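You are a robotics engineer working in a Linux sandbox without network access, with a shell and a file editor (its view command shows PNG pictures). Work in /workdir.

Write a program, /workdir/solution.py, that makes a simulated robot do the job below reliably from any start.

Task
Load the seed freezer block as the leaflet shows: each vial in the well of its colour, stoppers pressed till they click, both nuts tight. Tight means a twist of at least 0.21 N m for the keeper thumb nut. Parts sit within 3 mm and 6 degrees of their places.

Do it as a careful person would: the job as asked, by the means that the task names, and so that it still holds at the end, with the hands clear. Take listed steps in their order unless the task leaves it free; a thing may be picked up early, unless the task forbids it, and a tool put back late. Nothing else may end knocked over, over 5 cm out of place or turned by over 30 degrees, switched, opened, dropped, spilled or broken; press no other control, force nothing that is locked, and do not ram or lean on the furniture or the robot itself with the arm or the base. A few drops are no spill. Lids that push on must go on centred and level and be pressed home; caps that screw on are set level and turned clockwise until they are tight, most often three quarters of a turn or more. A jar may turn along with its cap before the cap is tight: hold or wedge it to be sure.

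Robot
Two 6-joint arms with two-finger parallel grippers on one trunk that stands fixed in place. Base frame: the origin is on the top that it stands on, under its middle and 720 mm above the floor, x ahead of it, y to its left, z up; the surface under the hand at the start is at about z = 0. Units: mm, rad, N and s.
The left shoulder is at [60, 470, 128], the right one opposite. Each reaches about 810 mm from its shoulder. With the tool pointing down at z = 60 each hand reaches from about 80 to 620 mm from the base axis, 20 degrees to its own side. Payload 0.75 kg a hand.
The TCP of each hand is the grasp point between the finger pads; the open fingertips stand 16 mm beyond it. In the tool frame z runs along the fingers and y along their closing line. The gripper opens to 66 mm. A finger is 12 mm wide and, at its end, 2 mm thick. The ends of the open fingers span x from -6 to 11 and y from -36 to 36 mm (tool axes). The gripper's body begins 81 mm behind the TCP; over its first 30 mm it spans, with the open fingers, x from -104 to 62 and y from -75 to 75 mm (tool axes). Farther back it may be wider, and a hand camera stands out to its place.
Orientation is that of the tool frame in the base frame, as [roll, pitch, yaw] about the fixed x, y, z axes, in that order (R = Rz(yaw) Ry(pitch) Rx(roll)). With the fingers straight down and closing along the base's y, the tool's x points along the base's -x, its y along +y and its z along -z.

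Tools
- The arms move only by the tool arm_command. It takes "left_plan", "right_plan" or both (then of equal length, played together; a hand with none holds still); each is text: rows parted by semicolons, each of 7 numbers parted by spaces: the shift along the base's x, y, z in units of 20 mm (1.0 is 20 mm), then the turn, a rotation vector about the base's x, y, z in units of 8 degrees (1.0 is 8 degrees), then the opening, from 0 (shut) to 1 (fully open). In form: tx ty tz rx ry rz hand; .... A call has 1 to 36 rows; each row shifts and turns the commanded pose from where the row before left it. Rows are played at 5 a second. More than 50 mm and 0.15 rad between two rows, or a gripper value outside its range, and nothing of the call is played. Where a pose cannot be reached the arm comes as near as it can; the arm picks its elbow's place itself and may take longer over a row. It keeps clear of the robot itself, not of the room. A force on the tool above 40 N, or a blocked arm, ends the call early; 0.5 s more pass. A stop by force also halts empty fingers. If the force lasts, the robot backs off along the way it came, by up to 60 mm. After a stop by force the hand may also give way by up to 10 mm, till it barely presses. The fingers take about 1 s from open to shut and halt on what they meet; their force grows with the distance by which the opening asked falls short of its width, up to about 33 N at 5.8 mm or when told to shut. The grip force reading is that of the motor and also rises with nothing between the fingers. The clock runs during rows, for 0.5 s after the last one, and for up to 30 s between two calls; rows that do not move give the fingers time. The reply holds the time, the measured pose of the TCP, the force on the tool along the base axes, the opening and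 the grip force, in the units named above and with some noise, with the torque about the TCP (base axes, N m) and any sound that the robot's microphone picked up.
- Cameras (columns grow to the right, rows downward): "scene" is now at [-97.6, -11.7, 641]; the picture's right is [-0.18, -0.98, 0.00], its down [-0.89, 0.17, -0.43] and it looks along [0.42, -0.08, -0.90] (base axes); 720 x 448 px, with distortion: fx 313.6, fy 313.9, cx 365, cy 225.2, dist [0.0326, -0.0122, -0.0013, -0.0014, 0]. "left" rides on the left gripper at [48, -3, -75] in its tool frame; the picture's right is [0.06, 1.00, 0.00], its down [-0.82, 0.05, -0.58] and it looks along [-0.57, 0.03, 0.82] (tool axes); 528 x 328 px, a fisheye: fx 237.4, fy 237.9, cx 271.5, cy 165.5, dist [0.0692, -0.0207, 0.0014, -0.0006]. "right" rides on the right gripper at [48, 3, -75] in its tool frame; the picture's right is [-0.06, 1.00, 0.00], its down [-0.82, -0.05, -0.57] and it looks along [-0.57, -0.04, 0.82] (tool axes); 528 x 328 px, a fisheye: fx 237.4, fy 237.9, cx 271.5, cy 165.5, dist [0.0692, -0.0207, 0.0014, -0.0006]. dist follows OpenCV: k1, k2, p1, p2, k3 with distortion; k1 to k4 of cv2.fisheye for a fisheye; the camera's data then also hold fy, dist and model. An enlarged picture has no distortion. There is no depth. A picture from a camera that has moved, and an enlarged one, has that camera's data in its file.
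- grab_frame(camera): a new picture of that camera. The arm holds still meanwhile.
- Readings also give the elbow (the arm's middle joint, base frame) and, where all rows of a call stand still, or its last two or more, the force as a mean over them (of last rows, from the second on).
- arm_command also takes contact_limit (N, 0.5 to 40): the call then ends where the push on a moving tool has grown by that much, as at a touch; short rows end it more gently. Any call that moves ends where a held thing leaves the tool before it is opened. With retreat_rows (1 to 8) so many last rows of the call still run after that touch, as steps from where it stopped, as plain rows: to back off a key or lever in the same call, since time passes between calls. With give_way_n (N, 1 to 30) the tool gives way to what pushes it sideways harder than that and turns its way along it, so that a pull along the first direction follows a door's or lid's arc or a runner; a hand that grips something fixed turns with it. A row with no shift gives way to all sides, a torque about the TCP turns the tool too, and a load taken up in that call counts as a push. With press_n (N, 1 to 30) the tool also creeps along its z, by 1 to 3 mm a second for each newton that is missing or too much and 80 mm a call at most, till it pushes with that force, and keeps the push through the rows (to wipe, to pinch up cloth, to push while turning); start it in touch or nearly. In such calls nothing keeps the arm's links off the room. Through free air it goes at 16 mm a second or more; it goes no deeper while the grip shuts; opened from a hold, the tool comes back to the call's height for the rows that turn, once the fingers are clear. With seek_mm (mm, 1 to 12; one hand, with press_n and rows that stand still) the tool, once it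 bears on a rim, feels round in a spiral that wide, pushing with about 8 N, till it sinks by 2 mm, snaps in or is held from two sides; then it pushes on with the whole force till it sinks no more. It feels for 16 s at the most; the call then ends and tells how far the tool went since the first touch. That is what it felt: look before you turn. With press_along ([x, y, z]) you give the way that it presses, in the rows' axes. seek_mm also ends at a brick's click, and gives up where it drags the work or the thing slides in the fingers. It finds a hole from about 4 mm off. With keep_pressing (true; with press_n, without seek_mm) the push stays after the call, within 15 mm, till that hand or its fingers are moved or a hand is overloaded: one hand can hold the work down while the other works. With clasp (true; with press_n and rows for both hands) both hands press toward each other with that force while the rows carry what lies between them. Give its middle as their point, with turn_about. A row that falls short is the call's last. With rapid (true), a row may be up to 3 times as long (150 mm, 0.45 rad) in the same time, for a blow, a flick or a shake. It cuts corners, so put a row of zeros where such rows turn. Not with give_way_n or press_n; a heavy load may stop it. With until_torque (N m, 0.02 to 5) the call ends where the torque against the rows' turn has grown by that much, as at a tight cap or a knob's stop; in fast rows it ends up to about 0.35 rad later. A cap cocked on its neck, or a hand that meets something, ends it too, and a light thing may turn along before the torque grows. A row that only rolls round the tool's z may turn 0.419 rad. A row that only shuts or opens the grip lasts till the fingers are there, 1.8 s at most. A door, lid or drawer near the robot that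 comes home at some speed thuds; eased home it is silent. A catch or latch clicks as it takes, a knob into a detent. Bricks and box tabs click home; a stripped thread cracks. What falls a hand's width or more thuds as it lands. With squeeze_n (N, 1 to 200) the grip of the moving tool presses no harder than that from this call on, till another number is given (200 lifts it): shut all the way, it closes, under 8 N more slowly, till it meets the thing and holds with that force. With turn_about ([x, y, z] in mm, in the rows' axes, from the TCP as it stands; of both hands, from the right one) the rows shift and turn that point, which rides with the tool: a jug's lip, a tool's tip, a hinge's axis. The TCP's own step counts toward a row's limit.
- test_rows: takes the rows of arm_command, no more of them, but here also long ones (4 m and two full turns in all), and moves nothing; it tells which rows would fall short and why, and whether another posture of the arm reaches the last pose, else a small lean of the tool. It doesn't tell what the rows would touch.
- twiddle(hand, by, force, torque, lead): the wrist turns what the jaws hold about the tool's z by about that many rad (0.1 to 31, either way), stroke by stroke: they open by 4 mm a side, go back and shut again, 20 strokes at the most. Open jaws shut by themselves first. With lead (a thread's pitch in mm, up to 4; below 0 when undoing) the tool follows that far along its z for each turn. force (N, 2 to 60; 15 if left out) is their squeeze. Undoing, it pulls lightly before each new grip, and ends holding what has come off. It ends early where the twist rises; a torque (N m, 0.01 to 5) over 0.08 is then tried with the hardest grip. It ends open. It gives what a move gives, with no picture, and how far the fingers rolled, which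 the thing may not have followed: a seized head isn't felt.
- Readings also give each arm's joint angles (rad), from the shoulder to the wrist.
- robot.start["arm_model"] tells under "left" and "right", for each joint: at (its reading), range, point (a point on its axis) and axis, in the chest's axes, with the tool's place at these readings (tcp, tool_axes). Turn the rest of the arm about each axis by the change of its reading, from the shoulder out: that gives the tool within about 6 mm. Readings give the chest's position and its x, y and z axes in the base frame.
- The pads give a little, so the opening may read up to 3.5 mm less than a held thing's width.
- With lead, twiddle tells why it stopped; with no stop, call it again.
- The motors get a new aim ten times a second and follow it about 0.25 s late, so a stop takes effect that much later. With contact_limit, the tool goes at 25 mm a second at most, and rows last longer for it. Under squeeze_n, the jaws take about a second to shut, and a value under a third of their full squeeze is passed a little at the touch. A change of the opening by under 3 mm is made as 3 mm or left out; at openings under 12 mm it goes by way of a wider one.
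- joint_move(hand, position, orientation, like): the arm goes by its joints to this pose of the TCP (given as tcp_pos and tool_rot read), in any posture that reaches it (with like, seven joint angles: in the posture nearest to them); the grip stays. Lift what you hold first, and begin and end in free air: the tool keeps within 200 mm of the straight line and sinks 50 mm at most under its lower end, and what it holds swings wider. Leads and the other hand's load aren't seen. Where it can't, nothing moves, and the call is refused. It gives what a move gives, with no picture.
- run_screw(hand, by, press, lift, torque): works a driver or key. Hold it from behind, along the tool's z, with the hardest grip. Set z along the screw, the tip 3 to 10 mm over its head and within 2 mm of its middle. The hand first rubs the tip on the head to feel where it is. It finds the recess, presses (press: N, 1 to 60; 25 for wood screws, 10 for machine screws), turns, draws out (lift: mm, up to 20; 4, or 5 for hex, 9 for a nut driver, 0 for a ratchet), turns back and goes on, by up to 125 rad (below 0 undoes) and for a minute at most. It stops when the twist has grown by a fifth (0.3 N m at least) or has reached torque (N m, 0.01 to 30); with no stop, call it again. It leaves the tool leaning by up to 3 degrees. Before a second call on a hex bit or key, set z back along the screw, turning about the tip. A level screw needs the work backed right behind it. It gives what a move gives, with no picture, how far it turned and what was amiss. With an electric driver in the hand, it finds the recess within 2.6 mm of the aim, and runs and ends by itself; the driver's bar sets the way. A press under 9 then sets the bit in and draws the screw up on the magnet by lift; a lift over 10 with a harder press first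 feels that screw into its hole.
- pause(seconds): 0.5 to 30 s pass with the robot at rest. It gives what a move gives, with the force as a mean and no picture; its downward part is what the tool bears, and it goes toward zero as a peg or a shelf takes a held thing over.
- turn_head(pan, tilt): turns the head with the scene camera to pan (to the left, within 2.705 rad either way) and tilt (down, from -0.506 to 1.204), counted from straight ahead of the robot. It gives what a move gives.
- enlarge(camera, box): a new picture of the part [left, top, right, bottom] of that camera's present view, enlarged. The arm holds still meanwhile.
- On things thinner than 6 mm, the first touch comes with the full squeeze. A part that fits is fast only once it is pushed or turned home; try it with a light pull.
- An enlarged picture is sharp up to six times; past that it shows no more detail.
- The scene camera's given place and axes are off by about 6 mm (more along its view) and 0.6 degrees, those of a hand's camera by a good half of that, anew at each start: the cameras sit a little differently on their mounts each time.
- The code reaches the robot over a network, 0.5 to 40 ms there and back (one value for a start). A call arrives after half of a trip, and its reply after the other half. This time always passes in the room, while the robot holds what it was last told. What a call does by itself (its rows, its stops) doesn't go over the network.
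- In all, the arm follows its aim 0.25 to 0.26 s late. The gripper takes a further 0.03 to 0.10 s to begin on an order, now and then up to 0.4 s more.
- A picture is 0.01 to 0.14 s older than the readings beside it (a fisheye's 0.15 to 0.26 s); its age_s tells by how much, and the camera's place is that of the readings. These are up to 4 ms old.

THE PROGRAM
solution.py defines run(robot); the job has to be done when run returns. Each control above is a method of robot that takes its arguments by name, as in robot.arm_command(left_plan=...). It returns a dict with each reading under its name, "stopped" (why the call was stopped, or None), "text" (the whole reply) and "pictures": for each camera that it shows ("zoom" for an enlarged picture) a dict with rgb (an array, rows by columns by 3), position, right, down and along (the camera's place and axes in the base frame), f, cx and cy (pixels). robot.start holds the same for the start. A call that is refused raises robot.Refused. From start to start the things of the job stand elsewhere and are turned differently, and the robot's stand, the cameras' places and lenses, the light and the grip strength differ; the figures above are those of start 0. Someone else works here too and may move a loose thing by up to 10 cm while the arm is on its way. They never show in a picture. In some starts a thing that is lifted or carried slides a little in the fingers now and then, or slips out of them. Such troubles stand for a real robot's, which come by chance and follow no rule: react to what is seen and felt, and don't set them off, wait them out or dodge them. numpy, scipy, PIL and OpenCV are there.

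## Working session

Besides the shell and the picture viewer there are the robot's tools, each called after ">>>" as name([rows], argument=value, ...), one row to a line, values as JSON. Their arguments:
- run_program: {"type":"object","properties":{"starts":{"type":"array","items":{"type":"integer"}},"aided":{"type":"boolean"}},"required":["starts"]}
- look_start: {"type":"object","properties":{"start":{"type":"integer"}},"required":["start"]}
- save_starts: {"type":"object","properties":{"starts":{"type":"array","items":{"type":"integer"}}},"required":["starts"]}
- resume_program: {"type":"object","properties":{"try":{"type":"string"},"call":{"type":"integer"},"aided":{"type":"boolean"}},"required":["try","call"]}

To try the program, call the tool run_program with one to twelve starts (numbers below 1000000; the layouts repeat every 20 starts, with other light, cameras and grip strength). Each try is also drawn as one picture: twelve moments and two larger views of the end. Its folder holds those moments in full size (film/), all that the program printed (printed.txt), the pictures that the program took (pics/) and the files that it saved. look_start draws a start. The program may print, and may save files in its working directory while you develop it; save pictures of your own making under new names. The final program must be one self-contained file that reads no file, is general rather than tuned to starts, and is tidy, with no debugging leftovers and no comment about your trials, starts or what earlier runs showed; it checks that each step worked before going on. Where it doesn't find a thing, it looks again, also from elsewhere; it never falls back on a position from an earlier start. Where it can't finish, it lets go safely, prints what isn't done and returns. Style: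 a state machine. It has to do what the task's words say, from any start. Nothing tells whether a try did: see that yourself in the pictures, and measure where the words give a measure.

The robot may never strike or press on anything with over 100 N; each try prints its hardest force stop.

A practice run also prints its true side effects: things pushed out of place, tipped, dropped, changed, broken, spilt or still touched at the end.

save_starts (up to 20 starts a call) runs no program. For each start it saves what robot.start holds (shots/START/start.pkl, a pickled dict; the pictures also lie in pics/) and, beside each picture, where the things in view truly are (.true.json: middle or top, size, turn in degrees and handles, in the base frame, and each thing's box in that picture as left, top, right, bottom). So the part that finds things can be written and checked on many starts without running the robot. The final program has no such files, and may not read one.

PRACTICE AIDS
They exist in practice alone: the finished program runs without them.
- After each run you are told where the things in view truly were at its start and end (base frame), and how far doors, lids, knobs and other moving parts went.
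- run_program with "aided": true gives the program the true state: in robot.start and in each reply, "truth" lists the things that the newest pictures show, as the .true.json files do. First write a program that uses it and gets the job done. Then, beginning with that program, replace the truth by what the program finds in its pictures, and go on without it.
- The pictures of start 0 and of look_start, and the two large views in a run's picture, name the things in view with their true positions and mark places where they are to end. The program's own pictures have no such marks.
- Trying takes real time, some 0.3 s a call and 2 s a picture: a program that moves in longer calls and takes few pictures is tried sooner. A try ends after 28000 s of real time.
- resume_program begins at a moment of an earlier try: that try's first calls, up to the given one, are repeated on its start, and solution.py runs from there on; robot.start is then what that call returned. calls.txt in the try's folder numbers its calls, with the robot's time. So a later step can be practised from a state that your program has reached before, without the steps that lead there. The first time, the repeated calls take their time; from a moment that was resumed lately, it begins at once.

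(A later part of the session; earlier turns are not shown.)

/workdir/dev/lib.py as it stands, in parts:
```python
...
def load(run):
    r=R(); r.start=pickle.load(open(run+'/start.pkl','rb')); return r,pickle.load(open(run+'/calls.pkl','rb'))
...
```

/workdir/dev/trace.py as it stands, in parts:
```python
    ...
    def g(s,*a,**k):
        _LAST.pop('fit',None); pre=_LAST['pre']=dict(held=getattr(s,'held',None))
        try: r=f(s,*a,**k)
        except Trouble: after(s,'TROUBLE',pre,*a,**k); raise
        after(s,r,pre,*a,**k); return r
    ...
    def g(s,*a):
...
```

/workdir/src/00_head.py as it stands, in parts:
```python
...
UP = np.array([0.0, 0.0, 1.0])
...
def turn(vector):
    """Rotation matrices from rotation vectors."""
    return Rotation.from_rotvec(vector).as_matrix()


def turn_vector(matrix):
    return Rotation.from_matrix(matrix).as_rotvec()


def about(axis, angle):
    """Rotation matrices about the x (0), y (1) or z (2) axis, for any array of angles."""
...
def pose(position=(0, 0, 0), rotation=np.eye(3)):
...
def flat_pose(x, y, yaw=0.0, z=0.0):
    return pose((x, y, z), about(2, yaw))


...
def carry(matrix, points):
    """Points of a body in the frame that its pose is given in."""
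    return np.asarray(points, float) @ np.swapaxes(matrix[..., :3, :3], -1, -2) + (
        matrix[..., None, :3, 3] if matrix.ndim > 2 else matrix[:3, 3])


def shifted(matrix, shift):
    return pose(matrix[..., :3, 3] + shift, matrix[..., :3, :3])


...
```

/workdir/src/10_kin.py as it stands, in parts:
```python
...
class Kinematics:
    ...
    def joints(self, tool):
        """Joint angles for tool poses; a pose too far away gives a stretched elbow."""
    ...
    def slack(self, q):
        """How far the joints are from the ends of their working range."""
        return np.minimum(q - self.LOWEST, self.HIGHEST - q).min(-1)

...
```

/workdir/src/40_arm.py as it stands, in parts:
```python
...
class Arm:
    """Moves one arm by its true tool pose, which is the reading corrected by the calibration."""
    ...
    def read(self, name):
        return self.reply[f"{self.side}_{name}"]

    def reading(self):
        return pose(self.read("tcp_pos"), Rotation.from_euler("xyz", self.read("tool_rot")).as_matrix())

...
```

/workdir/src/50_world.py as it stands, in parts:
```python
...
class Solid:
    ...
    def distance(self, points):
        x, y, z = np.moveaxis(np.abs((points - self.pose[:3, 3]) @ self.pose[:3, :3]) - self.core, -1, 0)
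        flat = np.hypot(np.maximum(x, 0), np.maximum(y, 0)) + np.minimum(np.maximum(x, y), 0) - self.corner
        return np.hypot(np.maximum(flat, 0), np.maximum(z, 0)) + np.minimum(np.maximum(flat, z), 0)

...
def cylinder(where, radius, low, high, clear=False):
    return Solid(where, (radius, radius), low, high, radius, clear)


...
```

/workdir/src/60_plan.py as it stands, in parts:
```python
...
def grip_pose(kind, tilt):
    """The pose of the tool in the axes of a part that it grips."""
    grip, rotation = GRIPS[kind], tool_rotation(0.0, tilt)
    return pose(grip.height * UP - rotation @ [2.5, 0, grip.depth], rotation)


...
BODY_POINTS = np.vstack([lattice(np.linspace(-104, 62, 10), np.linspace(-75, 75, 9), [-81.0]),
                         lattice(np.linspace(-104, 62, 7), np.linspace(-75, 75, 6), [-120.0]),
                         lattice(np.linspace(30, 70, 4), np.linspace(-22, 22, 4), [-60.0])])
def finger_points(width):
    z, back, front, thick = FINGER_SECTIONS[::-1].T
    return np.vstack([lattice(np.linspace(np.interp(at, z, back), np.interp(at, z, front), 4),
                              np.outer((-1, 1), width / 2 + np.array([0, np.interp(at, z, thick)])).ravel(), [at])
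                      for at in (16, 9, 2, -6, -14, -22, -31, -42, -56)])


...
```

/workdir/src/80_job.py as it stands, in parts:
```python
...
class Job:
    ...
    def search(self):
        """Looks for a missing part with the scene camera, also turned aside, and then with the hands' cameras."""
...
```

```bash
cd /workdir && cat build.sh dev/hooks.py dev/trace.py dev/t8.py dev/t15.py dev/sub.py dev/lib.py dev/show.py
```

```text
#!/bin/bash
# usage: build.sh [experiment.py [checkpoint.pkl]]
cd /workdir; cat src/*.py > solution.py
if [ -n "$1" ]; then cat dev/hooks.py "$1" >> solution.py; fi
if [ -n "$2" ]; then python3 -c "
import zlib,base64,sys
print('_STATE=%r'%base64.b64encode(zlib.compress(open('$2','rb').read())).decode())" >> solution.py; fi
python3 -m py_compile solution.py
# ---- development only
import pickle as _pickle, time as _time, base64 as _b64, zlib as _zlib, io as _io
np.set_printoptions(precision=2, suppress=True, linewidth=170)
_LOG=[]; _SPY=[None]; _STATE=None
def dbg(*a):
    with open('dbg.txt','a') as f: print('[%d]'%(_SPY[0].n if _SPY[0] else 0),*a,file=f)
class Spy:
    def __init__(s,r): s._r=r; s.start=r.start; s.Refused=r.Refused; s.n=0; s.truth=r.start.get('truth'); s.t=0; _SPY[0]=s
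    def __getattr__(s,name):
        fn=getattr(s._r,name)
        def call(**k):
            r=fn(**k); s.n+=1
            if r.get('truth'): s.truth=r['truth']
            s.t=r.get('t',s.t)
            _LOG.append((s.n,name,k,{a:v for a,v in r.items() if a!='pictures'}))
            if r.get('stopped'): dbg('STOPPED',name,r['stopped'])
            return r
        return call
class _P(_pickle.Pickler):
    def persistent_id(s,o):
        if isinstance(o,Spy): return 'robot'
        if isinstance(o,type) and o.__name__ in globals() and globals()[o.__name__] is o and o.__module__==Spy.__module__: return 'class '+o.__name__
    def reducer_override(s,o):
        if type(o).__module__==Spy.__module__ and not isinstance(o,(type,Spy)) and hasattr(o,'__dict__') and not callable(o): return (_new,(type(o).__name__,),o.__dict__)
        return NotImplemented
def _new(name): return object.__new__(globals()[name])
class _P(_pickle.Pickler):
    def persistent_id(s,o):
        if isinstance(o,Spy): return 'robot'
        if o is _new: return 'new'
        if isinstance(o,np.ndarray) and o.ndim==3 and o.size>100000: return ('img',o.shape)
    def reducer_override(s,o):
        if type(o).__name__ in globals() and globals()[type(o).__name__] is type(o) and type(o).__module__==Spy.__module__: return (_new,(type(o).__name__,),o.__dict__)
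        return NotImplemented
class _U(_pickle.Unpickler):
    def persistent_load(s,i): return _SPY[0] if i=='robot' else _new if i=='new' else np.zeros(i[1],np.uint8)
def checkpoint(name,obj):
    with open('ck_%s_%d.pkl'%(name,_SPY[0].n),'wb') as f: _P(f).dump((_SPY[0].n,obj))
def restore():
    n,obj=_U(_io.BytesIO(_zlib.decompress(_b64.b64decode(_STATE)))).load(); _SPY[0].n=n; return obj
def save_log(r):
    _pickle.dump(_LOG,open('calls.pkl','wb')); _pickle.dump(r.start,open('start.pkl','wb'))
def pv(T): return pose_vector(T)*[1,1,1,57.3,57.3,57.3]
# ---- tracing of the state machine (development only)
STATES="get_ready calibrate search choose sight_studs approach grasp carry set_down insert press press_tips turn_nut regrip tighten release check recover give_up finish".split()
import traceback as _tb
_KEEP=[True]
def _truth(name,near):
    L=[t for t in (_SPY[0].truth or []) if name in t['name']]
    if not L: return None
    t=min(L,key=lambda t:np.linalg.norm(np.array(t['centre'][:2])-near[:2])); return np.array(t['centre']),t['yaw'],t['tilt']
def _small(view):
    ok,b=cv2.imencode('.jpg',np.clip(view.rgb,0,255).astype(np.uint8),[1,93]); return b
def keep(name,view,**k):
    if hasattr(view,'tool'): k.update(tool=view.tool,width=view.width,solids=[dict(s.__dict__) for s in view.solids])
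    _pickle.dump(dict(f=view.f,centre=view.centre,camera=view.camera,jpg=_small(view),covered=cv2.imencode('.png',view.covered)[1],**k),open('v_%04d_%s.pkl'%(_SPY[0].n,name),'wb'))
_LAST={}
def _wrap(cls,name,after):
    f=getattr(cls,name)
    def g(s,*a,**k):
        _LAST.pop('fit',None); pre=_LAST['pre']=dict(held=getattr(s,'held',None))
        try: r=f(s,*a,**k)
        except Trouble: after(s,'TROUBLE',pre,*a,**k); raise
        after(s,r,pre,*a,**k); return r
    setattr(cls,name,g)
_bf=best_fit
def best_fit(view,outline,guesses,*a,**k):
    f=_bf(view,outline,guesses,*a,**k); _LAST['fit']=(view,f,guesses[0]); return f
def _a_find(s,r,pre,part,reach,rises=0):
    v,f,where=_LAST['fit']; t=_truth(part.kind,f.pose[:3,3])
    dbg('  find',part.name,'off',pv(inverse(where)@f.pose)[[0,1,2,5]],'at',f.pose[:3,3],'%.2f'%f.share,f.count,'' if t is None else 'truth %s %s'%(t[0],t[2]),'NONE' if r is None else '')
    keep('find',v,where=where,fit=f.pose,kind=part.name)
def _a_load(s,r,pre):
    if 'fit' not in _LAST: return
    v,f,where=_LAST['fit']; H=inverse(s.tool())@f.pose
    dbg('  load',s.part.kind,'chg',pv(inverse(pre['held'])@H)[:5],'grip pt',carry(H,GRIPS[s.part.kind].height*UP),'lean %.1f'%np.degrees(lean_of(f.pose)),'z %.1f'%f.pose[2,3],'%.2f'%f.share,f.count,'w',s.read('grip_width'))
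    keep('load',v,where=where,fit=f.pose,kind=s.part.name)
def _a_block(s,r,pre,outline,reach,spread):
    v,f,where=_LAST['fit']; dbg('  block',s.side,reach,pv(inverse(s.world.block)@f.pose),'%.2f'%f.share,f.count)
    keep('block',v,where=where,fit=f.pose,kind='rings' if outline is rings_outline else 'block')
def _a_settle(s,r,pre,goal,sideways=0,upright=0,point=(0,0,0)): dbg('  settled',carry(s.tool(),point)-carry(goal,point),'q',s.motors())
def _a_press(s,r,pre,tool,force): dbg('  press',force,'F',s.read('wrist_force'),'at',(s.load() if s.part else s.tool())[:3,3],s.sounds)
_wrap(Hand,'find',_a_find); _wrap(Hand,'sight_load',_a_load); _wrap(Hand,'sight_block',_a_block); _wrap(Hand,'settle',_a_settle); _wrap(Hand,'press',_a_press)
_fl=Hand.follow
def _follow(s,tools,push=None,**k):
    r=_fl(s,tools,push,**k)
    if push is not None: dbg('  push',np.array(push)[2],len(tools),'miss',s.tool()[:3,3]-tools[-1][:3,3],'load',s.load()[:3,3] if s.part else '','F',s.read('wrist_force'),'tq %.2f q6 %.2f'%(s.motor_torques()[5],s.motors()[5]),s.sounds)
    return r
Hand.follow=_follow
_up=World.update
def _update(w,scan):
    old=list(w.loose); was={id(p):p.pose for p in old}; _up(w,scan); out=[]
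    for p in w.loose:
        if id(p) in was and apart(was[id(p)],p.pose)<4: continue
        t=_truth(p.kind,p.middle)
        out.append('%s%s%s%s'%(p.name,p.middle[:2].round(),' d%.0f'%apart(was[id(p)],p.pose) if id(p) in was else ' NEW','' if t is None else ' e%.0f'%np.linalg.norm(t[0][:2]-p.middle[:2])))
    gone=['%s%s'%(o.name,o.middle[:2].round()) for o in old if o not in w.loose]
    dbg('  scan',len(old),'->',len(w.loose),'; '.join(out) if old else {k:sum(p.kind==k for p in w.loose) for k in HEIGHTS},'GONE' if gone else '',*gone)
    keep('scan',scan.view,marks=[carry(p.pose,part_points(p.kind)) for p in w.loose],world=(w.places,[(p.kind,p.pose,p.colour) for p in old],[(p.kind,p.pose,p.colour) for p in w.seated]),window=scan.window)
World.update=_update
def _state(name):
    f=getattr(Job,name)
    def g(s,*a):
        if not a:
            s.state=name
            if name in('choose','recover','regrip','insert','grasp'): checkpoint(name,s)
            dbg('==',name,s.steps[0].words if s.steps else '','t=%.0f'%_SPY[0].t,'cpu %.0f'%_time.process_time(),'real %.0f'%(_time.time()-_T0))
            if globals().get('_STOP') and _STOP(s,name): raise SystemExit
        try: r=f(s,*a)
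        except Trouble as e: dbg('TROUBLE',e); raise
        if name=='choose' and r in('approach','sight_studs'): p=s.plan; dbg('  plan',p.hand.side,'%.1f'%p.cost,'tilt %.2f'%np.arctan2(p.grip[0,2],-p.grip[2,2]),p.part.middle,'' if p.spot is None else 'SPOT %s'%p.spot[:2,3])
        return r
    setattr(Job,name,g)
import inspect as _inspect, re as _re
for _n in STATES: 
    if hasattr(Job,_n): _state(_n)
_T0=_time.time()
def run(robot):
    robot=Spy(robot)
    try:
        if _STATE:
            job=restore(); st=job.state
            _first=Job.get_ready; Job.get_ready=lambda s:(setattr(Job,'get_ready',_first),st)[1]
            job.run()
        else: Job(robot).run()
    except SystemExit: pass
    except Exception: dbg(_tb.format_exc()); print(_tb.format_exc()[-600:])
    save_log(robot)
exec(open('/workdir/dev/sv.py').read())
import time
def load_world(n):
    d=pickle.load(open('/workdir/shots/%d/start.pkl'%(n%20),'rb')); r=R(); r.start=d; arms=[Arm(r,s) for s in('left','right')]; w=World(arms)
    w.table,w.places,L=pickle.load(open('/workdir/tmp/world_%d.pkl'%n,'rb')); w.loose=[Part(k,flat_pose(*P[:2,3],yaw_of(P),P[2,3]),c) for k,P,c in L]; return arms,w
def tilt_of(g): return np.arctan2(g[0,2],-g[2,2])
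def info(a,tools,costs,width,solids):
    T=tools[costs.argmin()]; q=a.kin.joints(T); return T,'c%.1f e%.2f cl%.0f'%(costs.min(),q[2],clearance(a,T[None],width,solids)[0])
if __name__=='__main__':
  for n in [int(a) for a in sys.argv[1:]] or sorted(surveys()):
    arms,w=load_world(n); t0=time.time(); out=[]; steps=list(STEPS)
    print('==',n,'calib',[len(calibration_poses(a,w,8,np.random.default_rng(0))) for a in arms])
    while steps:
        st=steps[0]; seat=w.block@st.seat; part=w.nearest(st.name,seat[:3,3])[0]; pl=plan_clearing(arms,steps,w) or plan_step(arms,part,seat,w); part=pl.part
        if pl.hand is None: print('  NO PLAN',st.words,part.middle); w.loose.remove(part); steps.pop(0); continue
        a=pl.hand; tgt=seat if pl.spot is None else pl.spot; so=w.solids(without=[part]); g=GRIPS[part.kind]
        T1,i1=info(a,*ways_to_take(a,part,pl.grip,w),g.opening,so); T2,i2=info(a,*ways_to_put(a,part,tgt,pl.grip,w),g.opening,so)
        H1=raised(a,T1,CARRY_HEIGHT-part.pose[2,3]); H2=raised(a,T2,CARRY_HEIGHT-tgt[2,3]); a.tool=lambda H1=H1:H1
        rt=route(a,H2,g.width,so,carry(inverse(pl.grip),part_points(part.kind)))
        if pl.cost>7 or pl.spot is not None or rt is None: print('  %-28s %s %.1f tilt %.2f take %s put %s'%(st.words,a.side,pl.cost,tilt_of(pl.grip),i1,i2),part.middle[:2].round(),'' if pl.spot is None else 'RELAY %s'%pl.spot[:2,3],'NO ROUTE' if rt is None else '')
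        if pl.spot is not None: part.pose=pl.spot; continue
        if st.kind=='nut':
            part.pose=seat; h,T=plan_stroke(arms,part,w); G=inverse(seat)@T; tools,c=ways_in(h,part,seat,G,w); print('  stroke',h.side,'tilt %.2f'%np.arccos(-T[2,2]),'len %.1f'%(np.cumprod(c<6).sum()*.131))
        w.loose.remove(part); w.seated.append(Part(st.kind,st.home,st.colour)); steps.pop(0)
    print('  %.0fs'%(time.time()-t0))
exec(open('/workdir/dev/lib.py').read())
import re
B,OK,S=pickle.load(open('/workdir/tmp/self.pkl','rb'))
for wd in (36,):
  for Rr,H in ((120,95),(125,97),(128,100),(132,104)):
    c=cylinder(pose(S),Rr,-50,H); g=lambda T:c.distance(carry(T,finger_points(wd))).min(1)
    print(Rr,H,'boundary',np.percentile(g(B),[0,50,90,97,100]).round(),'ok',np.percentile(g(OK),[0,5,20]).round())
o=pickle.load(open('/workdir/runs/028_start0/tests.pkl','rb')); P=[];K=[]
r=R(); r.start=pickle.load(open('/workdir/runs/028_start0/start.pkl','rb')); a=Arm(r,'right'); w=World([a])
for Ts,rep in o[280:]:
    m=re.search(r'\(row (\d+): ([^;]*);',rep['text'])
    if m and 'body' in m.group(2) and int(m.group(1))>2: P.append(Ts[int(m.group(1))-2])
    elif not m: K.append(Ts[-1])
print('pole',clearance(a,np.array(P),36,w.robot_solids).round(),np.sort(clearance(a,np.array(K),36,w.robot_solids))[:20].round())
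c=cylinder(pose(S),128,-50,100); g=c.distance(carry(B,finger_points(36))).min(1); print(g[g>0].round(),clearance(a,B[g>0],36,w.robot_solids).round())
def sub(f,a,b,n=1):
    f='/workdir/'+f; s=open(f).read(); assert s.count(a)>=1,(f,a); open(f,'w').write(s.replace(a,b) if n==0 else s.replace(a,b,n))
def between(f,a,b,new):
    f='/workdir/'+f; s=open(f).read(); i=s.index(a); j=s.index(b,i+1) if b else len(s); open(f,'w').write(s[:i]+new+s[j:])
import sys,pickle,glob,json
exec(''.join(open(f).read() for f in sorted(glob.glob('/workdir/src/*.py'))))
np.set_printoptions(precision=2, suppress=True, linewidth=190)
class R: pass
def load(run):
    r=R(); r.start=pickle.load(open(run+'/start.pkl','rb')); return r,pickle.load(open(run+'/calls.pkl','rb'))
def picture(path):
    p=json.load(open(path.replace('.png','.json'))); p['rgb']=cv2.imread(path)[...,::-1].copy(); return p
def draw(view,pts,img,col=(255,0,0),k=1):
    for u in view.pixels(pts): cv2.circle(img,tuple(int(x) for x in ((u+.5)*k-.5)*16),8,col,-1,cv2.LINE_AA,4)
def save(name,img): cv2.imwrite('/workdir/tmp/'+name+'.png',np.clip(img,0,255).astype(np.uint8)[...,::-1])
def sheet(imgs,cols):
    h=max(i.shape[0] for i in imgs); w=max(i.shape[1] for i in imgs); rows=(len(imgs)+cols-1)//cols
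    S=np.zeros((h*rows,w*cols,3),np.uint8)
    for n,i in enumerate(imgs): S[n//cols*h:n//cols*h+i.shape[0],n%cols*w:n%cols*w+i.shape[1]]=np.clip(i,0,255)
    return S
exec(open('/workdir/dev/lib.py').read())
def loadview(f):
    d=pickle.load(open(f,'rb'))
    if 'jpg' in d: d['rgb']=cv2.imdecode(d['jpg'],1); d['covered']=cv2.imdecode(d['covered'],0)
    v=object.__new__(HandView if 'solids' in d else View); v.tool,v.width=d.get('tool'),d.get('width'); v.solids=[object.__new__(Solid) for s in d.get('solids',[])]; [o.__dict__.update(s) for o,s in zip(v.solids,d.get('solids',[]))]; v.rgb=d['rgb'].astype(np.float32); v.f=d['f']; v.centre=d['centre']; v.camera=d['camera']; v.covered=d['covered']; v.size=np.array(v.rgb.shape[1::-1]); return v,d
def overlay(f,size=400):
    v,d=loadview(f); k=size/v.size[0]; img=cv2.resize(d['rgb'],None,fx=k,fy=k,interpolation=cv2.INTER_AREA if k<1 else cv2.INTER_CUBIC)
    img=(255*(img/255.)**.7).astype(np.uint8)
    cs,_=cv2.findContours(cv2.resize(v.covered,img.shape[1::-1],interpolation=cv2.INTER_NEAREST),cv2.RETR_LIST,cv2.CHAIN_APPROX_SIMPLE); cv2.drawContours(img,cs,-1,(255,255,0),1)
    if 'fit' in d:
        o=OUTLINES.get(d['kind'],block_outline); rows,px,n=outline_in_view(v,o,d['fit']); P=carry(d['fit'],rows[:,:3]); sh=v.shows(P); off,st=find_edges(v,px,n,rows[:,6:],1.5); ok=(st>.035)&(np.abs(off)<2); draw(v,P[sh&ok],img,(0,255,0),k); draw(v,P[sh&~ok],img,(255,0,0),k)
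    for P in d.get('marks',[]): draw(v,P,img,(0,255,255),k)
    cv2.putText(img,f.split('/')[-1][2:-4],(3,14),0,.45,(255,255,255),1)
    return img
if __name__=='__main__':
    size,cols=int(sys.argv[1]),int(sys.argv[2])
    save('a',sheet([overlay(f,size) for f in sys.argv[3:]],cols))
```

```bash
cd /workdir && python3 dev/t15.py; cat dev/t14.py; cat dev/e12.py
```

```text
120 95 boundary [-25.  -6.   6.  12.  25.] ok [-1. 12. 26.]
125 97 boundary [-28. -10.   2.   9.  20.] ok [-6.  7. 21.]
128 100 boundary [-31. -13.  -1.   6.  17.] ok [-9.  4. 18.]
132 104 boundary [-35. -17.  -5.   2.  13.] ok [-13.   0.  14.]
pole [-23. -30. -13. -30. -23. -22. -18. -19. -37. -32. -29. -26. -23. -21. -34. -32. -31. -20. -21. -19. -20. -26. -22. -31. -19.] [-39. -39. -38. -32. -32. -31. -29. -27. -26. -25. -25. -22. -20. -19. -19. -18. -18. -16. -16. -15.]
[ 7.  4.  2.  7.  7.  3.  2.  1. 17.  5. 11.  1.  2.] [  7.   4.   2.  -0.   3.   3. -20. -38.  17.   5. -19.   1.   2.]
exec(open('/workdir/dev/lib.py').read())
import re
from scipy.optimize import least_squares
o=pickle.load(open('/workdir/runs/028_start0/tests.pkl','rb')); r=R(); r.start=pickle.load(open('/workdir/runs/028_start0/start.pkl','rb')); a=Arm(r,'right')
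bad=[];ok=[];pole=[]
for i,(Ts,rep) in enumerate(o):
    t=rep['text']
    if 'every row' in t: (ok if i<280 else pole).append(Ts[-1]); continue
    m=re.search(r'\(row (\d+): ([^;]*);',t); k=int(m.group(1))-2
    if 'body' in m.group(2) and i<280 and k>0: bad.append((Ts[k-1],Ts[k]))
    elif i>=280: print('pole',m.group(2),k,Ts[0][:2,3])
print(len(bad),len(ok),len(pole),np.sort([np.linalg.norm(T[:2,3]) for T in pole])[:5])
B=np.array([(x+y)/2 for x,y in bad]); S=a.kin.shoulder*[1,1,0]
for T in B[np.argsort(B[:,2,3])][::6]:
    print('z %.0f'%T[2,3],'r',[int(np.linalg.norm((carry(T,(0,0,-d))-S)[:2])) for d in (0,50,100,150,200)],'q',a.kin.joints(T))
pickle.dump((B,np.array(ok),S),open('/workdir/tmp/self.pkl','wb'))
def run(robot):
    a=Arm(robot,'right'); out=[]; rnd=np.random.default_rng(1); T0=a.reading(); first=True
    def rows(Ts):
        R=[]; last=T0
        for T in Ts:
            R.append(' '.join('%.4f'%v for v in np.r_[(T[:3,3]-last[:3,3])/20,np.degrees(turn_vector(T[:3,:3]@last[:3,:3].T))/8,0.55])); last=T
        return '; '.join(R)
    while len(out)<420:
        if len(out)<280:
            r=rnd.uniform(100,230); h=rnd.uniform(-.5,1.7); P=a.kin.shoulder*[1,1,0]+[r*np.cos(h),r*np.sin(h),0]
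        else:
            r=rnd.uniform(70,200); h=rnd.uniform(-1.8,.7); P=np.array([r*np.cos(h),r*np.sin(h),0])
        R=tool_rotation(rnd.uniform(-np.pi,np.pi),rnd.choice([0,0,.15,-.15,.3,-.3,.5,-.5]))
        Ts=pose(P+np.outer(np.arange(200,0,-10),UP),R); q=a.kin.joints(Ts)
        if a.kin.slack(q).min()<0: continue
        mid=pose(T0[:3,3]*.5+Ts[0][:3,3]*.5+[60,0,30],turn(.5*turn_vector(R@T0[:3,:3].T))@T0[:3,:3])
        try: rep=robot.test_rows(right_plan=rows([mid,*Ts]))
        except robot.Refused as e: print(e); return
        out.append((Ts,{k:v for k,v in rep.items() if k!='pictures'}))
    _pickle.dump(out,open('tests.pkl','wb')); _pickle.dump(robot.start,open('start.pkl','wb'))
```

```bash
cd /workdir && cat > dev/t16.py <<'EOF'
exec(open('/workdir/dev/lib.py').read())
from scipy.optimize import minimize
B,OK,S=pickle.load(open('/workdir/tmp/self.pkl','rb'))
def rz(T,P):
    Q=carry(T,P)-S; return np.hypot(Q[...,0],Q[...,1]),Q[...,2],Q
for T in B[np.argsort(B[:,2,3])][::2]:
    d=T[:3,3]-S; h=np.arctan2(d[1],d[0]); L=about(2,-h)@T[:3,:3]
    r,z,_=rz(T,finger_points(36)); rb,zb,_=rz(T,BODY_POINTS)
    print('z %3.0f r %3.0f head %5.2f'%(T[2,3],np.hypot(*d[:2]),h),'x',L[:,0].round(1),'z',L[:,2].round(1),'minr fing %3.0f at z %3.0f'%(r.min(),z[r.argmin()]),'body %3.0f at z %3.0f'%(rb.min(),zb[rb.argmin()]))
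EOF
python3 dev/t16.py
```

```text
z  15 r 170 head  0.23 x [ 0.  -0.9 -0.5] z [-0.   0.5 -0.9] minr fing 125 at z  60 body  95 at z 109
z  15 r 151 head  0.67 x [ 0.9  0.3 -0. ] z [-0. -0. -1.] minr fing 125 at z  57 body  39 at z 135
z  15 r 198 head -0.33 x [0.3 0.9 0.3] z [ 0.1  0.3 -1. ] minr fing 145 at z  63 body 109 at z  78
z  15 r 144 head  1.02 x [ 0.9  0.3 -0. ] z [-0. -0. -1.] minr fing 117 at z  57 body  31 at z 135
z  25 r 171 head  0.59 x [ 0.8  0.6 -0. ] z [-0. -0. -1.] minr fing 130 at z  67 body  44 at z 106
z  25 r 173 head  0.20 x [ 0.9 -0.3  0.1] z [ 0.1 -0.  -1. ] minr fing 139 at z  78 body  44 at z 128
z  25 r 194 head  0.69 x [0.4 0.8 0.5] z [ 0.2  0.4 -0.9] minr fing 135 at z  66 body  93 at z  64
z  25 r 171 head  0.32 x [-0.3 -0.8  0.5] z [-0.2 -0.5 -0.9] minr fing 129 at z  72 body  95 at z 126
z  35 r 175 head  0.32 x [0.9 0.4 0.3] z [ 0.3  0.1 -1. ] minr fing 129 at z  83 body  26 at z 119
z  35 r 189 head  0.47 x [-0.5  0.8 -0.3] z [ 0.2 -0.2 -1. ] minr fing 131 at z  82 body  83 at z 131
z  35 r 137 head  1.60 x [-0.8  0.6  0.3] z [-0.2  0.2 -1. ] minr fing 109 at z  82 body  77 at z 131
z  35 r 170 head -0.03 x [ 0.2 -1.   0.1] z [ 0.  -0.1 -1. ] minr fing 122 at z  88 body  92 at z 151
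z  35 r 179 head  0.07 x [0.7 0.6 0.3] z [ 0.2  0.2 -1. ] minr fing 125 at z  83 body  39 at z 119
z  45 r 130 head  1.20 x [-1.  -0.1 -0.1] z [ 0.1  0.  -1. ] minr fing  99 at z  97 body  50 at z 154
z  45 r 142 head  1.08 x [ 0.5  0.7 -0.5] z [-0.3 -0.4 -0.9] minr fing 113 at z  90 body  51 at z 166
z  45 r 169 head  0.74 x [0.8 0.5 0.3] z [ 0.2  0.2 -1. ] minr fing 117 at z  93 body  21 at z 129
z  45 r 172 head  0.73 x [-0.7  0.7 -0.1] z [ 0.1 -0.1 -1. ] minr fing 120 at z  97 body  63 at z 154
z  45 r 150 head  1.45 x [-0.9  0.4 -0.3] z [ 0.3 -0.1 -1. ] minr fing  99 at z  92 body  40 at z 141
z  55 r 178 head  0.37 x [ 0.5 -0.7  0.5] z [ 0.3 -0.4 -0.9] minr fing 118 at z  96 body  74 at z  94
z  55 r 172 head  0.43 x [ 0.6 -0.8  0.3] z [ 0.2 -0.2 -1. ] minr fing 116 at z 103 body  65 at z 107
z  55 r 165 head -0.10 x [ 0.5 -0.8  0.1] z [ 0.1 -0.1 -1. ] minr fing 113 at z 108 body  66 at z 162
z  65 r 136 head  0.26 x [ 0.9 -0.3  0.1] z [ 0.1 -0.  -1. ] minr fing 104 at z 118 body  10 at z 168
z  65 r 140 head  0.37 x [ 0.7 -0.6 -0.3] z [-0.2  0.2 -1. ] minr fing 110 at z 110 body  34 at z 173
z  65 r 139 head  0.50 x [0.9 0.3 0.1] z [ 0.1  0.1 -1. ] minr fing 105 at z 118 body  11 at z 168
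z  65 r 147 head  1.37 x [ 0.7  0.7 -0. ] z [-0. -0. -1.] minr fing 104 at z 107 body  30 at z 146
z  65 r 149 head  0.43 x [-0.8 -0.6 -0. ] z [ 0.  0. -1.] minr fing 108 at z 107 body  61 at z 185
z  75 r 150 head  1.67 x [ 0.6  0.7 -0.3] z [-0.2 -0.2 -1. ] minr fing 115 at z 120 body  45 at z 183
z  75 r 141 head  1.15 x [ 0.5  0.9 -0. ] z [-0. -0. -1.] minr fing  93 at z 117 body  51 at z 156
z  75 r 155 head -0.05 x [-0.4  0.9 -0. ] z [ 0. -0. -1.] minr fing 105 at z 117 body  69 at z 156
z  75 r 157 head  0.89 x [0.1 1.  0.1] z [ 0.   0.1 -1. ] minr fing 112 at z 116 body  82 at z 195
z  85 r 141 head  1.12 x [ 0.3  0.8 -0.5] z [-0.2 -0.4 -0.9] minr fing 103 at z 130 body  57 at z 206
z  85 r 147 head  0.14 x [-0.3 -0.8  0.5] z [-0.2 -0.5 -0.9] minr fing 106 at z 132 body  72 at z 186
z  85 r 130 head  0.39 x [0.2 0.9 0.5] z [ 0.1  0.5 -0.9] minr fing  82 at z 132 body  52 at z 207
z  85 r 128 head  0.82 x [-0.7  0.5  0.5] z [-0.4  0.3 -0.9] minr fing 104 at z  75 body  88 at z 186
z  85 r 157 head -0.40 x [-0.4  0.9 -0. ] z [ 0. -0. -1.] minr fing 107 at z 127 body  72 at z 166
z  85 r 137 head  1.13 x [-0.5 -0.9 -0.1] z [ 0.1  0.1 -1. ] minr fing  84 at z 137 body  48 at z 159
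z  85 r 128 head -0.11 x [ 0.8  0.5 -0.1] z [-0.1 -0.1 -1. ] minr fing  99 at z 129 body  19 at z 181
z  85 r 132 head  0.59 x [-0.9  0.4 -0.1] z [ 0.1 -0.1 -1. ] minr fing  89 at z 137 body  41 at z 194
z  85 r 149 head  0.20 x [-0.5 -0.8 -0. ] z [ 0.  0. -1.] minr fing  99 at z 127 body  54 at z 166
z  85 r 141 head  0.77 x [ 0.6 -0.8 -0.1] z [-0.1  0.1 -1. ] minr fing  99 at z 129 body  39 at z 219
z  85 r 155 head  0.54 x [-0.2 -1.  -0.1] z [ 0.   0.1 -1. ] minr fing 106 at z 137 body  76 at z 161
z  85 r 120 head  1.16 x [-0.7  0.5  0.5] z [-0.4  0.3 -0.9] minr fing  95 at z  75 body  79 at z 186
z  95 r 121 head  1.63 x [-0.   1.  -0.1] z [ 0.  -0.1 -1. ] minr fing  76 at z 151 body  46 at z 177
z  95 r 147 head  0.49 x [-0.2  0.9  0.3] z [-0.1  0.3 -1. ] minr fing 102 at z 142 body  68 at z 191
z  95 r 130 head  1.35 x [0.4 0.9 0.1] z [ 0.1  0.1 -1. ] minr fing  78 at z 148 body  41 at z 168
z  95 r 135 head  0.12 x [ 0.3 -0.8 -0.5] z [-0.2  0.5 -0.9] minr fing  96 at z 140 body  52 at z 216
z  95 r 136 head  1.51 x [-0.2  0.9  0.3] z [-0.   0.3 -1. ] minr fing  90 at z 142 body  59 at z 228
z  95 r 123 head  0.57 x [-0.2  1.  -0.1] z [ 0.  -0.1 -1. ] minr fing  75 at z 133 body  45 at z 213
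z  95 r 108 head  0.83 x [ 0.7  0.7 -0. ] z [-0. -0. -1.] minr fing  67 at z 137 body   3 at z 215
z  95 r 107 head  1.35 x [-1.  -0.2  0.1] z [-0.1 -0.  -1. ] minr fing  90 at z 140 body  45 at z 165
z  95 r 137 head  1.58 x [-0.2 -0.8 -0.5] z [ 0.1  0.5 -0.9] minr fing  88 at z 140 body  58 at z 210
z  95 r 142 head  0.69 x [-0.3  1.  -0. ] z [ 0. -0. -1.] minr fing  93 at z 137 body  62 at z 215
z  95 r 103 head -0.13 x [ 0.1 -1.   0.1] z [ 0.  -0.1 -1. ] minr fing  57 at z 150 body  28 at z 215
z  95 r 135 head  1.46 x [-0.5 -0.9 -0. ] z [ 0.  0. -1.] minr fing  84 at z 151 body  44 at z 176
z  95 r 145 head -0.32 x [-0.3 -1.  -0. ] z [ 0.  0. -1.] minr fing  96 at z 151 body  63 at z 176
z  95 r 148 head  0.74 x [ 0.2 -0.9 -0.3] z [-0.1  0.3 -1. ] minr fing 103 at z 140 body  69 at z 232
z  95 r 140 head  0.88 x [0.3 0.9 0.3] z [ 0.1  0.3 -1. ] minr fing  90 at z 143 body  60 at z 169
z  95 r 128 head  0.22 x [ 0.8  0.5 -0.3] z [-0.2 -0.2 -1. ] minr fing 106 at z 140 body  34 at z 203
z  95 r 120 head -0.06 x [-0.5 -0.7 -0.5] z [ 0.3  0.4 -0.9] minr fing  58 at z 134 body  25 at z 197
z  95 r 120 head  0.56 x [ 0.3 -0.8 -0.5] z [-0.2  0.5 -0.9] minr fing  81 at z 140 body  38 at z 207
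z  95 r 119 head  1.08 x [0.8 0.6 0.1] z [ 0.1  0.1 -1. ] minr fing  73 at z 148 body   2 at z 202
z  95 r 110 head  1.62 x [-0.2  0.9 -0.3] z [ 0.1 -0.3 -1. ] minr fing  63 at z 133 body  33 at z 216
z  95 r 112 head  0.82 x [ 0.7  0.7 -0.1] z [-0.1 -0.1 -1. ] minr fing  75 at z 139 body   8 at z 188
z  95 r 114 head  0.37 x [ 0.9  0.5 -0. ] z [-0. -0. -1.] minr fing  82 at z 137 body   5 at z 176
z  95 r 107 head  1.50 x [-0.7  0.7 -0. ] z [ 0. -0. -1.] minr fing  63 at z 137 body  15 at z 176
z  95 r 105 head -0.26 x [-0.9 -0.4 -0. ] z [ 0.  0. -1.] minr fing  76 at z 151 body  33 at z 155
z  95 r 106 head  0.01 x [-0.9 -0.3 -0. ] z [ 0.  0. -1.] minr fing  78 at z 137 body  33 at z 155
z  95 r 126 head  0.08 x [ 0.7 -0.7  0.1] z [ 0.1 -0.1 -1. ] minr fing  76 at z 148 body  17 at z 202
z  95 r 114 head  1.12 x [ 0.5  0.8 -0.1] z [-0.1 -0.1 -1. ] minr fing  71 at z 139 body  23 at z 225
z 105 r 104 head -0.10 x [-0.3  0.9  0.1] z [-0.   0.1 -1. ] minr fing  57 at z 150 body  24 at z 192
z 105 r 120 head  1.17 x [0.6 0.6 0.5] z [ 0.3  0.3 -0.9] minr fing  58 at z 146 body  12 at z 153
z 115 r 103 head  0.14 x [ 0.1 -1.  -0.1] z [-0.   0.1 -1. ] minr fing  58 at z 173 body  28 at z 237
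z 125 r 109 head -0.13 x [-0.3  0.8 -0.5] z [ 0.1 -0.5 -0.9] minr fing  59 at z 170 body  29 at z 202
```

```bash
cd /workdir && cat > dev/e13.py <<'EOF'
def run(robot):
    a=Arm(robot,'left'); out=[]; T0=a.reading()
    def rows(Ts,w):
        R=[]; last=T0
        for T in Ts:
            R.append(' '.join('%.4f'%v for v in np.r_[(T[:3,3]-last[:3,3])/20,np.degrees(turn_vector(T[:3,:3]@last[:3,:3].T))/8,w/66])); last=T
        return '; '.join(R)
    for r in (120,128,138):
      for tilt in (0,.3,-.3,.52,-.52):
        for yaw in np.arange(12)*np.pi/6:
            G=flat_pose(60+r,476,yaw)@grip_pose('nut',tilt)
            Ts=shifted(G,np.outer([120,80,40,20,10,5,0,-5],UP)); q=a.kin.joints(Ts)
            if a.kin.slack(q).min()<0: continue
            mid=pose(T0[:3,3]*.5+Ts[0][:3,3]*.5+[60,0,30],turn(.5*turn_vector(G[:3,:3]@T0[:3,:3].T))@T0[:3,:3])
            try: rep=robot.test_rows(left_plan=rows([mid,*Ts],39))
            except robot.Refused as e: print(e); return
            out.append((r,tilt,yaw,G,rep['text']))
    _pickle.dump(out,open('tests.pkl','wb')); _pickle.dump(robot.start,open('start.pkl','wb'))
EOF
./build.sh dev/e13.py
```

```text
(no output)
```

>>> run_program(starts=[19], aided=true)

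```text
start 19: the program ran to its end; ended at 2 s after 140 calls; force stops 0; side effects: none; picture: runs/029_start19/film.png
truly, at the start (base frame, mm): seed freezer block middle [330.0, 130.0, 50.0], turned -90.0 degrees; seed vial middle [545.0, 91.0, 31.0], turned 43.0 degrees; seed vial middle [211.0, 257.0, 31.0], turned 76.0 degrees; seed vial middle [539.0, 258.0, 31.0], turned 111.0 degrees; seed vial middle [516.0, 141.0, 31.0], turned 76.0 degrees; seed vial middle [240.0, -1.0, 31.0], turned 138.0 degrees; seed vial middle [153.0, 83.0, 31.0], turned -40.0 degrees; seed vial middle [418.0, 349.0, 31.0], turned 49.0 degrees; silica gel cartridge middle [430.0, 419.0, 36.0], turned 171.0 degrees; keeper plate middle [497.0, -151.0, 12.0], turned -84.0 degrees; stopper middle [426.0, 168.0, 10.0], turned 177.0 degrees; stopper middle [263.0, -118.0, 10.0], turned 116.0 degrees; stopper middle [184.0, -94.0, 10.0], turned 28.0 degrees; stopper middle [114.0, -226.0, 10.0], turned 93.0 degrees; stopper middle [132.0, 137.0, 10.0], turned 10.0 degrees; stopper middle [163.0, -15.0, 10.0], turned 89.0 degrees
truly, at the end (base frame, mm): seed freezer block middle [330.0, 130.0, 50.0], turned -90.0 degrees; seed vial middle [545.0, 91.0, 31.0], turned 43.0 degrees; seed vial middle [211.0, 257.0, 31.0], turned 76.0 degrees; seed vial middle [539.0, 258.0, 31.0], turned 111.0 degrees; seed vial middle [516.0, 141.0, 31.0], turned 76.0 degrees; seed vial middle [240.0, -1.0, 31.0], turned 138.0 degrees; seed vial middle [153.0, 83.0, 31.0], turned -40.0 degrees; seed vial middle [418.0, 349.0, 31.0], turned 49.0 degrees; silica gel cartridge middle [430.0, 419.0, 36.0], turned 171.0 degrees; keeper plate middle [497.0, -151.0, 12.0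], turned -84.0 degrees; stopper middle [426.0, 168.0, 10.0], turned 177.0 degrees; stopper middle [263.0, -118.0, 10.0], turned 116.0 degrees; stopper middle [184.0, -94.0, 10.0], turned 28.0 degrees; stopper middle [114.0, -226.0, 10.0], turned 93.0 degrees; stopper middle [132.0, 137.0, 10.0], turned 10.0 degrees; stopper middle [163.0, -15.0, 10.0], turned 89.0 degrees
```

```bash
cd /workdir && cat > dev/t17.py <<'EOF'
exec(open('/workdir/dev/lib.py').read())
import re
o=pickle.load(open('/workdir/runs/029_start19/tests.pkl','rb')); r=R(); r.start=pickle.load(open('/workdir/runs/029_start19/start.pkl','rb')); a=Arm(r,'left'); print(a.kin.shoulder)
c=cylinder(flat_pose(*a.kin.shoulder[:2]),128,-50,100); last=None
for rr,tilt,yaw,G,t in o:
    m=re.search(r'\(row (\d+): ([^;]*);',t)
    if (rr,tilt)!=last: print(); print(rr,tilt,end=': '); last=(rr,tilt)
    print('%d:%s(%.0f)'%(round(yaw/np.pi*6),'OK' if not m else m.group(1)+('b' if 'body' in m.group(2) else '?'),c.distance(carry(G,finger_points(39))).min()),end=' ')
print(); print(o[0][-1])
EOF
python3 dev/t17.py
```

```text
[ 60.  470.  128.2]

120 0: 0:4b(-27) 1:4b(-37) 2:4b(-48) 3:4b(-48) 4:4b(-49) 5:4b(-42) 7:4b(-38) 8:4b(-48) 9:4b(-48) 10:4b(-48) 11:4b(-41) 
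120 0.3: 1:4b(-49) 2:4b(-54) 3:4b(-49) 4:4b(-44) 5:4b(-29) 8:4b(-44) 9:4b(-48) 10:4b(-54) 11:4b(-52) 
120 -0.3: 0:OK(-15) 1:4b(-24) 2:4b(-43) 3:4b(-48) 4:4b(-55) 5:4b(-53) 7:4b(-49) 8:4b(-55) 9:4b(-49) 10:4b(-44) 11:4b(-28) 
120 0.52: 2:3b(-61) 3:4b(-49) 4:4b(-40) 8:4b(-36) 9:4b(-47) 10:4b(-60) 
120 -0.52: 0:4b(-16) 1:4b(-24) 2:4b(-36) 3:4b(-47) 4:4b(-60) 8:3b(-62) 9:4b(-49) 10:4b(-39) 11:4b(-26) 
128 0: 0:6b(-19) 1:4b(-33) 2:4b(-44) 3:4b(-42) 4:4b(-45) 5:4b(-36) 7:4b(-34) 8:4b(-44) 9:4b(-42) 10:4b(-45) 11:4b(-36) 
128 0.3: 0:4b(-33) 1:4b(-45) 2:4b(-50) 3:4b(-42) 4:4b(-38) 5:4b(-22) 8:4b(-36) 9:4b(-42) 10:4b(-50) 11:4b(-45) 
128 -0.3: 0:OK(-7) 1:4b(-17) 2:4b(-35) 3:4b(-42) 4:4b(-50) 5:4b(-45) 7:4b(-45) 8:4b(-51) 9:4b(-42) 10:4b(-38) 11:4b(-21) 
128 0.52: 2:3b(-54) 3:4b(-43) 4:4b(-33) 8:4b(-29) 9:4b(-41) 10:4b(-53) 
128 -0.52: 0:OK(-8) 1:4b(-16) 2:4b(-28) 3:4b(-41) 4:4b(-54) 8:3b(-54) 9:4b(-42) 10:4b(-32) 11:4b(-18) 
138 0: 0:OK(-9) 1:4b(-24) 2:4b(-36) 3:4b(-36) 4:4b(-36) 5:4b(-28) 7:4b(-25) 8:4b(-36) 9:4b(-36) 10:4b(-36) 11:4b(-27) 
138 0.3: 0:5b(-27) 1:4b(-38) 2:4b(-45) 3:4b(-36) 4:4b(-31) 5:4b(-12) 8:4b(-29) 9:4b(-35) 10:4b(-45) 11:4b(-41) 
138 -0.3: 0:OK(3) 1:6b(-7) 2:4b(-28) 3:4b(-35) 4:4b(-45) 5:4b(-42) 7:4b(-39) 8:4b(-45) 9:4b(-36) 10:4b(-31) 11:5b(-11) 
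138 0.52: 2:4b(-51) 3:4b(-35) 4:4b(-23) 8:4b(-20) 9:4b(-33) 10:4b(-49) 
138 -0.52: 0:OK(2) 1:OK(-6) 2:4b(-19) 3:4b(-34) 4:4b(-49) 8:4b(-52) 9:4b(-35) 10:4b(-23) 11:OK(-8) 
left hand would fall short: row 4, 5, 6, 7, 8, 9 (row 4: the arm would meet the robot's body; short by 16.0 mm and 0.0 rad; no clear posture reaches the last pose from here; it does with the tool turned by [-0.367, 0.367, 0.0] rad about the base axes)
```

```bash
cd /workdir && cat > dev/t18.py <<'EOF'
exec(open('/workdir/dev/lib.py').read())
import re
B,OK,S=pickle.load(open('/workdir/tmp/self.pkl','rb'))
o=pickle.load(open('/workdir/runs/029_start19/tests.pkl','rb')); S2=np.array([60,470,0.])
ok2=[];bad2=[]
for rr,tilt,yaw,G,t in o:
    m=re.search(r'\(row (\d+): ([^;]*);',t)
    if not m: ok2.append(G)
    elif 'body' in m.group(2) and int(m.group(1))<9: bad2.append(G)
ok2=shifted(np.array(ok2),-S2); bad2=shifted(np.array(bad2),-S2); B=shifted(B,-S); OK=shifted(OK,-S)
low=B[B[:,2,3]<70]
res=[]
for Rr in range(96,131,2):
  for ex in range(0,80,8):
    c=cylinder(pose(),Rr,-50,100); g=lambda T,w:c.distance(carry(T,finger_points(w+ex))).min(1)
    res.append((Rr,ex,np.percentile(g(low,36),[0,50,90,100]).round(),np.sort(g(OK,36))[:3].round(),np.sort(g(ok2,39)).round(),np.sort(g(bad2,39))[-4:].round()))
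for r in res:
    if -3<=r[2][2]<=1: print(*r)
EOF
python3 dev/t18.py
```

```text
116 64 [-26. -12.   1.  24.] [-19. -18. -10.] [-6. -1.  5. 11. 12. 12. 21. 22.] [-5. -1.  2.  5.]
116 72 [-27. -13.   1.  25.] [-23. -22. -14.] [-7. -2.  7. 12. 13. 14. 23. 23.] [-4. -1.  3.  6.]
118 56 [-24. -11.   0.  21.] [-17. -16.  -8.] [-7. -3.  2.  8.  9.  9. 18. 19.] [-7. -2. -2.  1.]
118 64 [-26. -14.  -1.  22.] [-21. -20. -12.] [-8. -3.  3.  9. 10. 10. 19. 20.] [-7. -3. -0.  3.]
118 72 [-29. -15.  -1.  23.] [-25. -24. -16.] [-9. -4.  5. 10. 11. 12. 21. 21.] [-6. -3.  1.  4.]
120 56 [-26. -13.  -2.  19.] [-19. -18. -10.] [-9. -5. -0.  6.  7.  7. 16. 17.] [-9. -4. -4. -1.]
120 64 [-27. -16.  -3.  20.] [-23. -22. -14.] [-10.  -5.   1.   7.   8.   8.  17.  18.] [-9. -5. -2.  1.]
120 72 [-31. -17.  -3.  21.] [-27. -26. -18.] [-11.  -6.   3.   8.   9.  10.  19.  19.] [-8. -5. -1.  2.]
122 32 [-21.  -9.   1.  17.] [-10.  -9.  -8.] [-8. -6. -5.  0.  1.  2. 11. 11.] [-9. -8. -7. -5.]
122 40 [-21. -11.   1.  17.] [-14. -12. -10.] [-9. -6. -5.  1.  2.  3. 12. 12.] [-9. -8. -5. -5.]
122 48 [-24. -13.  -0.  17.] [-18. -16. -11.] [-10.  -6.  -4.   2.   3.   4.  13.  13.] [-10.  -7.  -6.  -4.]
124 24 [-21.  -9.   0.  14.] [-10.  -8.  -6.] [-9. -9. -6. -3. -2. -1.  8.  9.] [-10. -10.  -9.  -6.]
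124 32 [-21. -11.  -1.  15.] [-12. -11. -10.] [-10.  -8.  -7.  -2.  -1.  -0.   9.   9.] [-11. -10.  -9.  -7.]
124 40 [-22. -13.  -1.  15.] [-16. -14. -12.] [-11.  -8.  -7.  -1.   0.   1.  10.  10.] [-11. -10.  -7.  -7.]
124 48 [-26. -14.  -2.  15.] [-20. -18. -13.] [-12.  -8.  -6.   0.   1.   2.  11.  11.] [-12.  -9.  -8.  -6.]
126 16 [-21.  -9.  -0.  12.] [-11.  -6.  -4.] [-12.  -9.  -7.  -6.  -4.  -4.   5.   6.] [-12. -12. -11.  -7.]
126 24 [-21. -11.  -2.  12.] [-12. -10.  -8.] [-11. -11.  -8.  -5.  -4.  -3.   6.   7.] [-12. -12. -11.  -8.]
126 32 [-22. -12.  -3.  13.] [-14. -13. -12.] [-12. -10.  -9.  -4.  -3.  -2.   7.   7.] [-13. -12. -11.  -9.]
126 40 [-24. -14.  -3.  13.] [-18. -16. -14.] [-13. -10.  -9.  -3.  -2.  -1.   8.   8.] [-13. -12.  -9.  -9.]
128 8 [-22.  -9.  -0.  13.] [-11.  -4.  -2.] [-14. -10.  -8.  -8.  -7.  -7.   3.   3.] [-15. -13. -12.  -8.]
128 16 [-22. -11.  -2.  10.] [-13.  -8.  -6.] [-14. -11.  -9.  -8.  -6.  -6.   3.   4.] [-14. -14. -13.  -9.]
130 0 [-25.  -9.   1.  15.] [-11.  -4.  -3.] [-17. -11. -10. -10.  -9.  -8.   0.   1.] [-18. -14. -13.  -9.]
130 8 [-24. -10.  -2.  11.] [-13.  -6.  -4.] [-16. -12. -10. -10.  -9.  -9.   1.   1.] [-17. -15. -14. -10.]
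```

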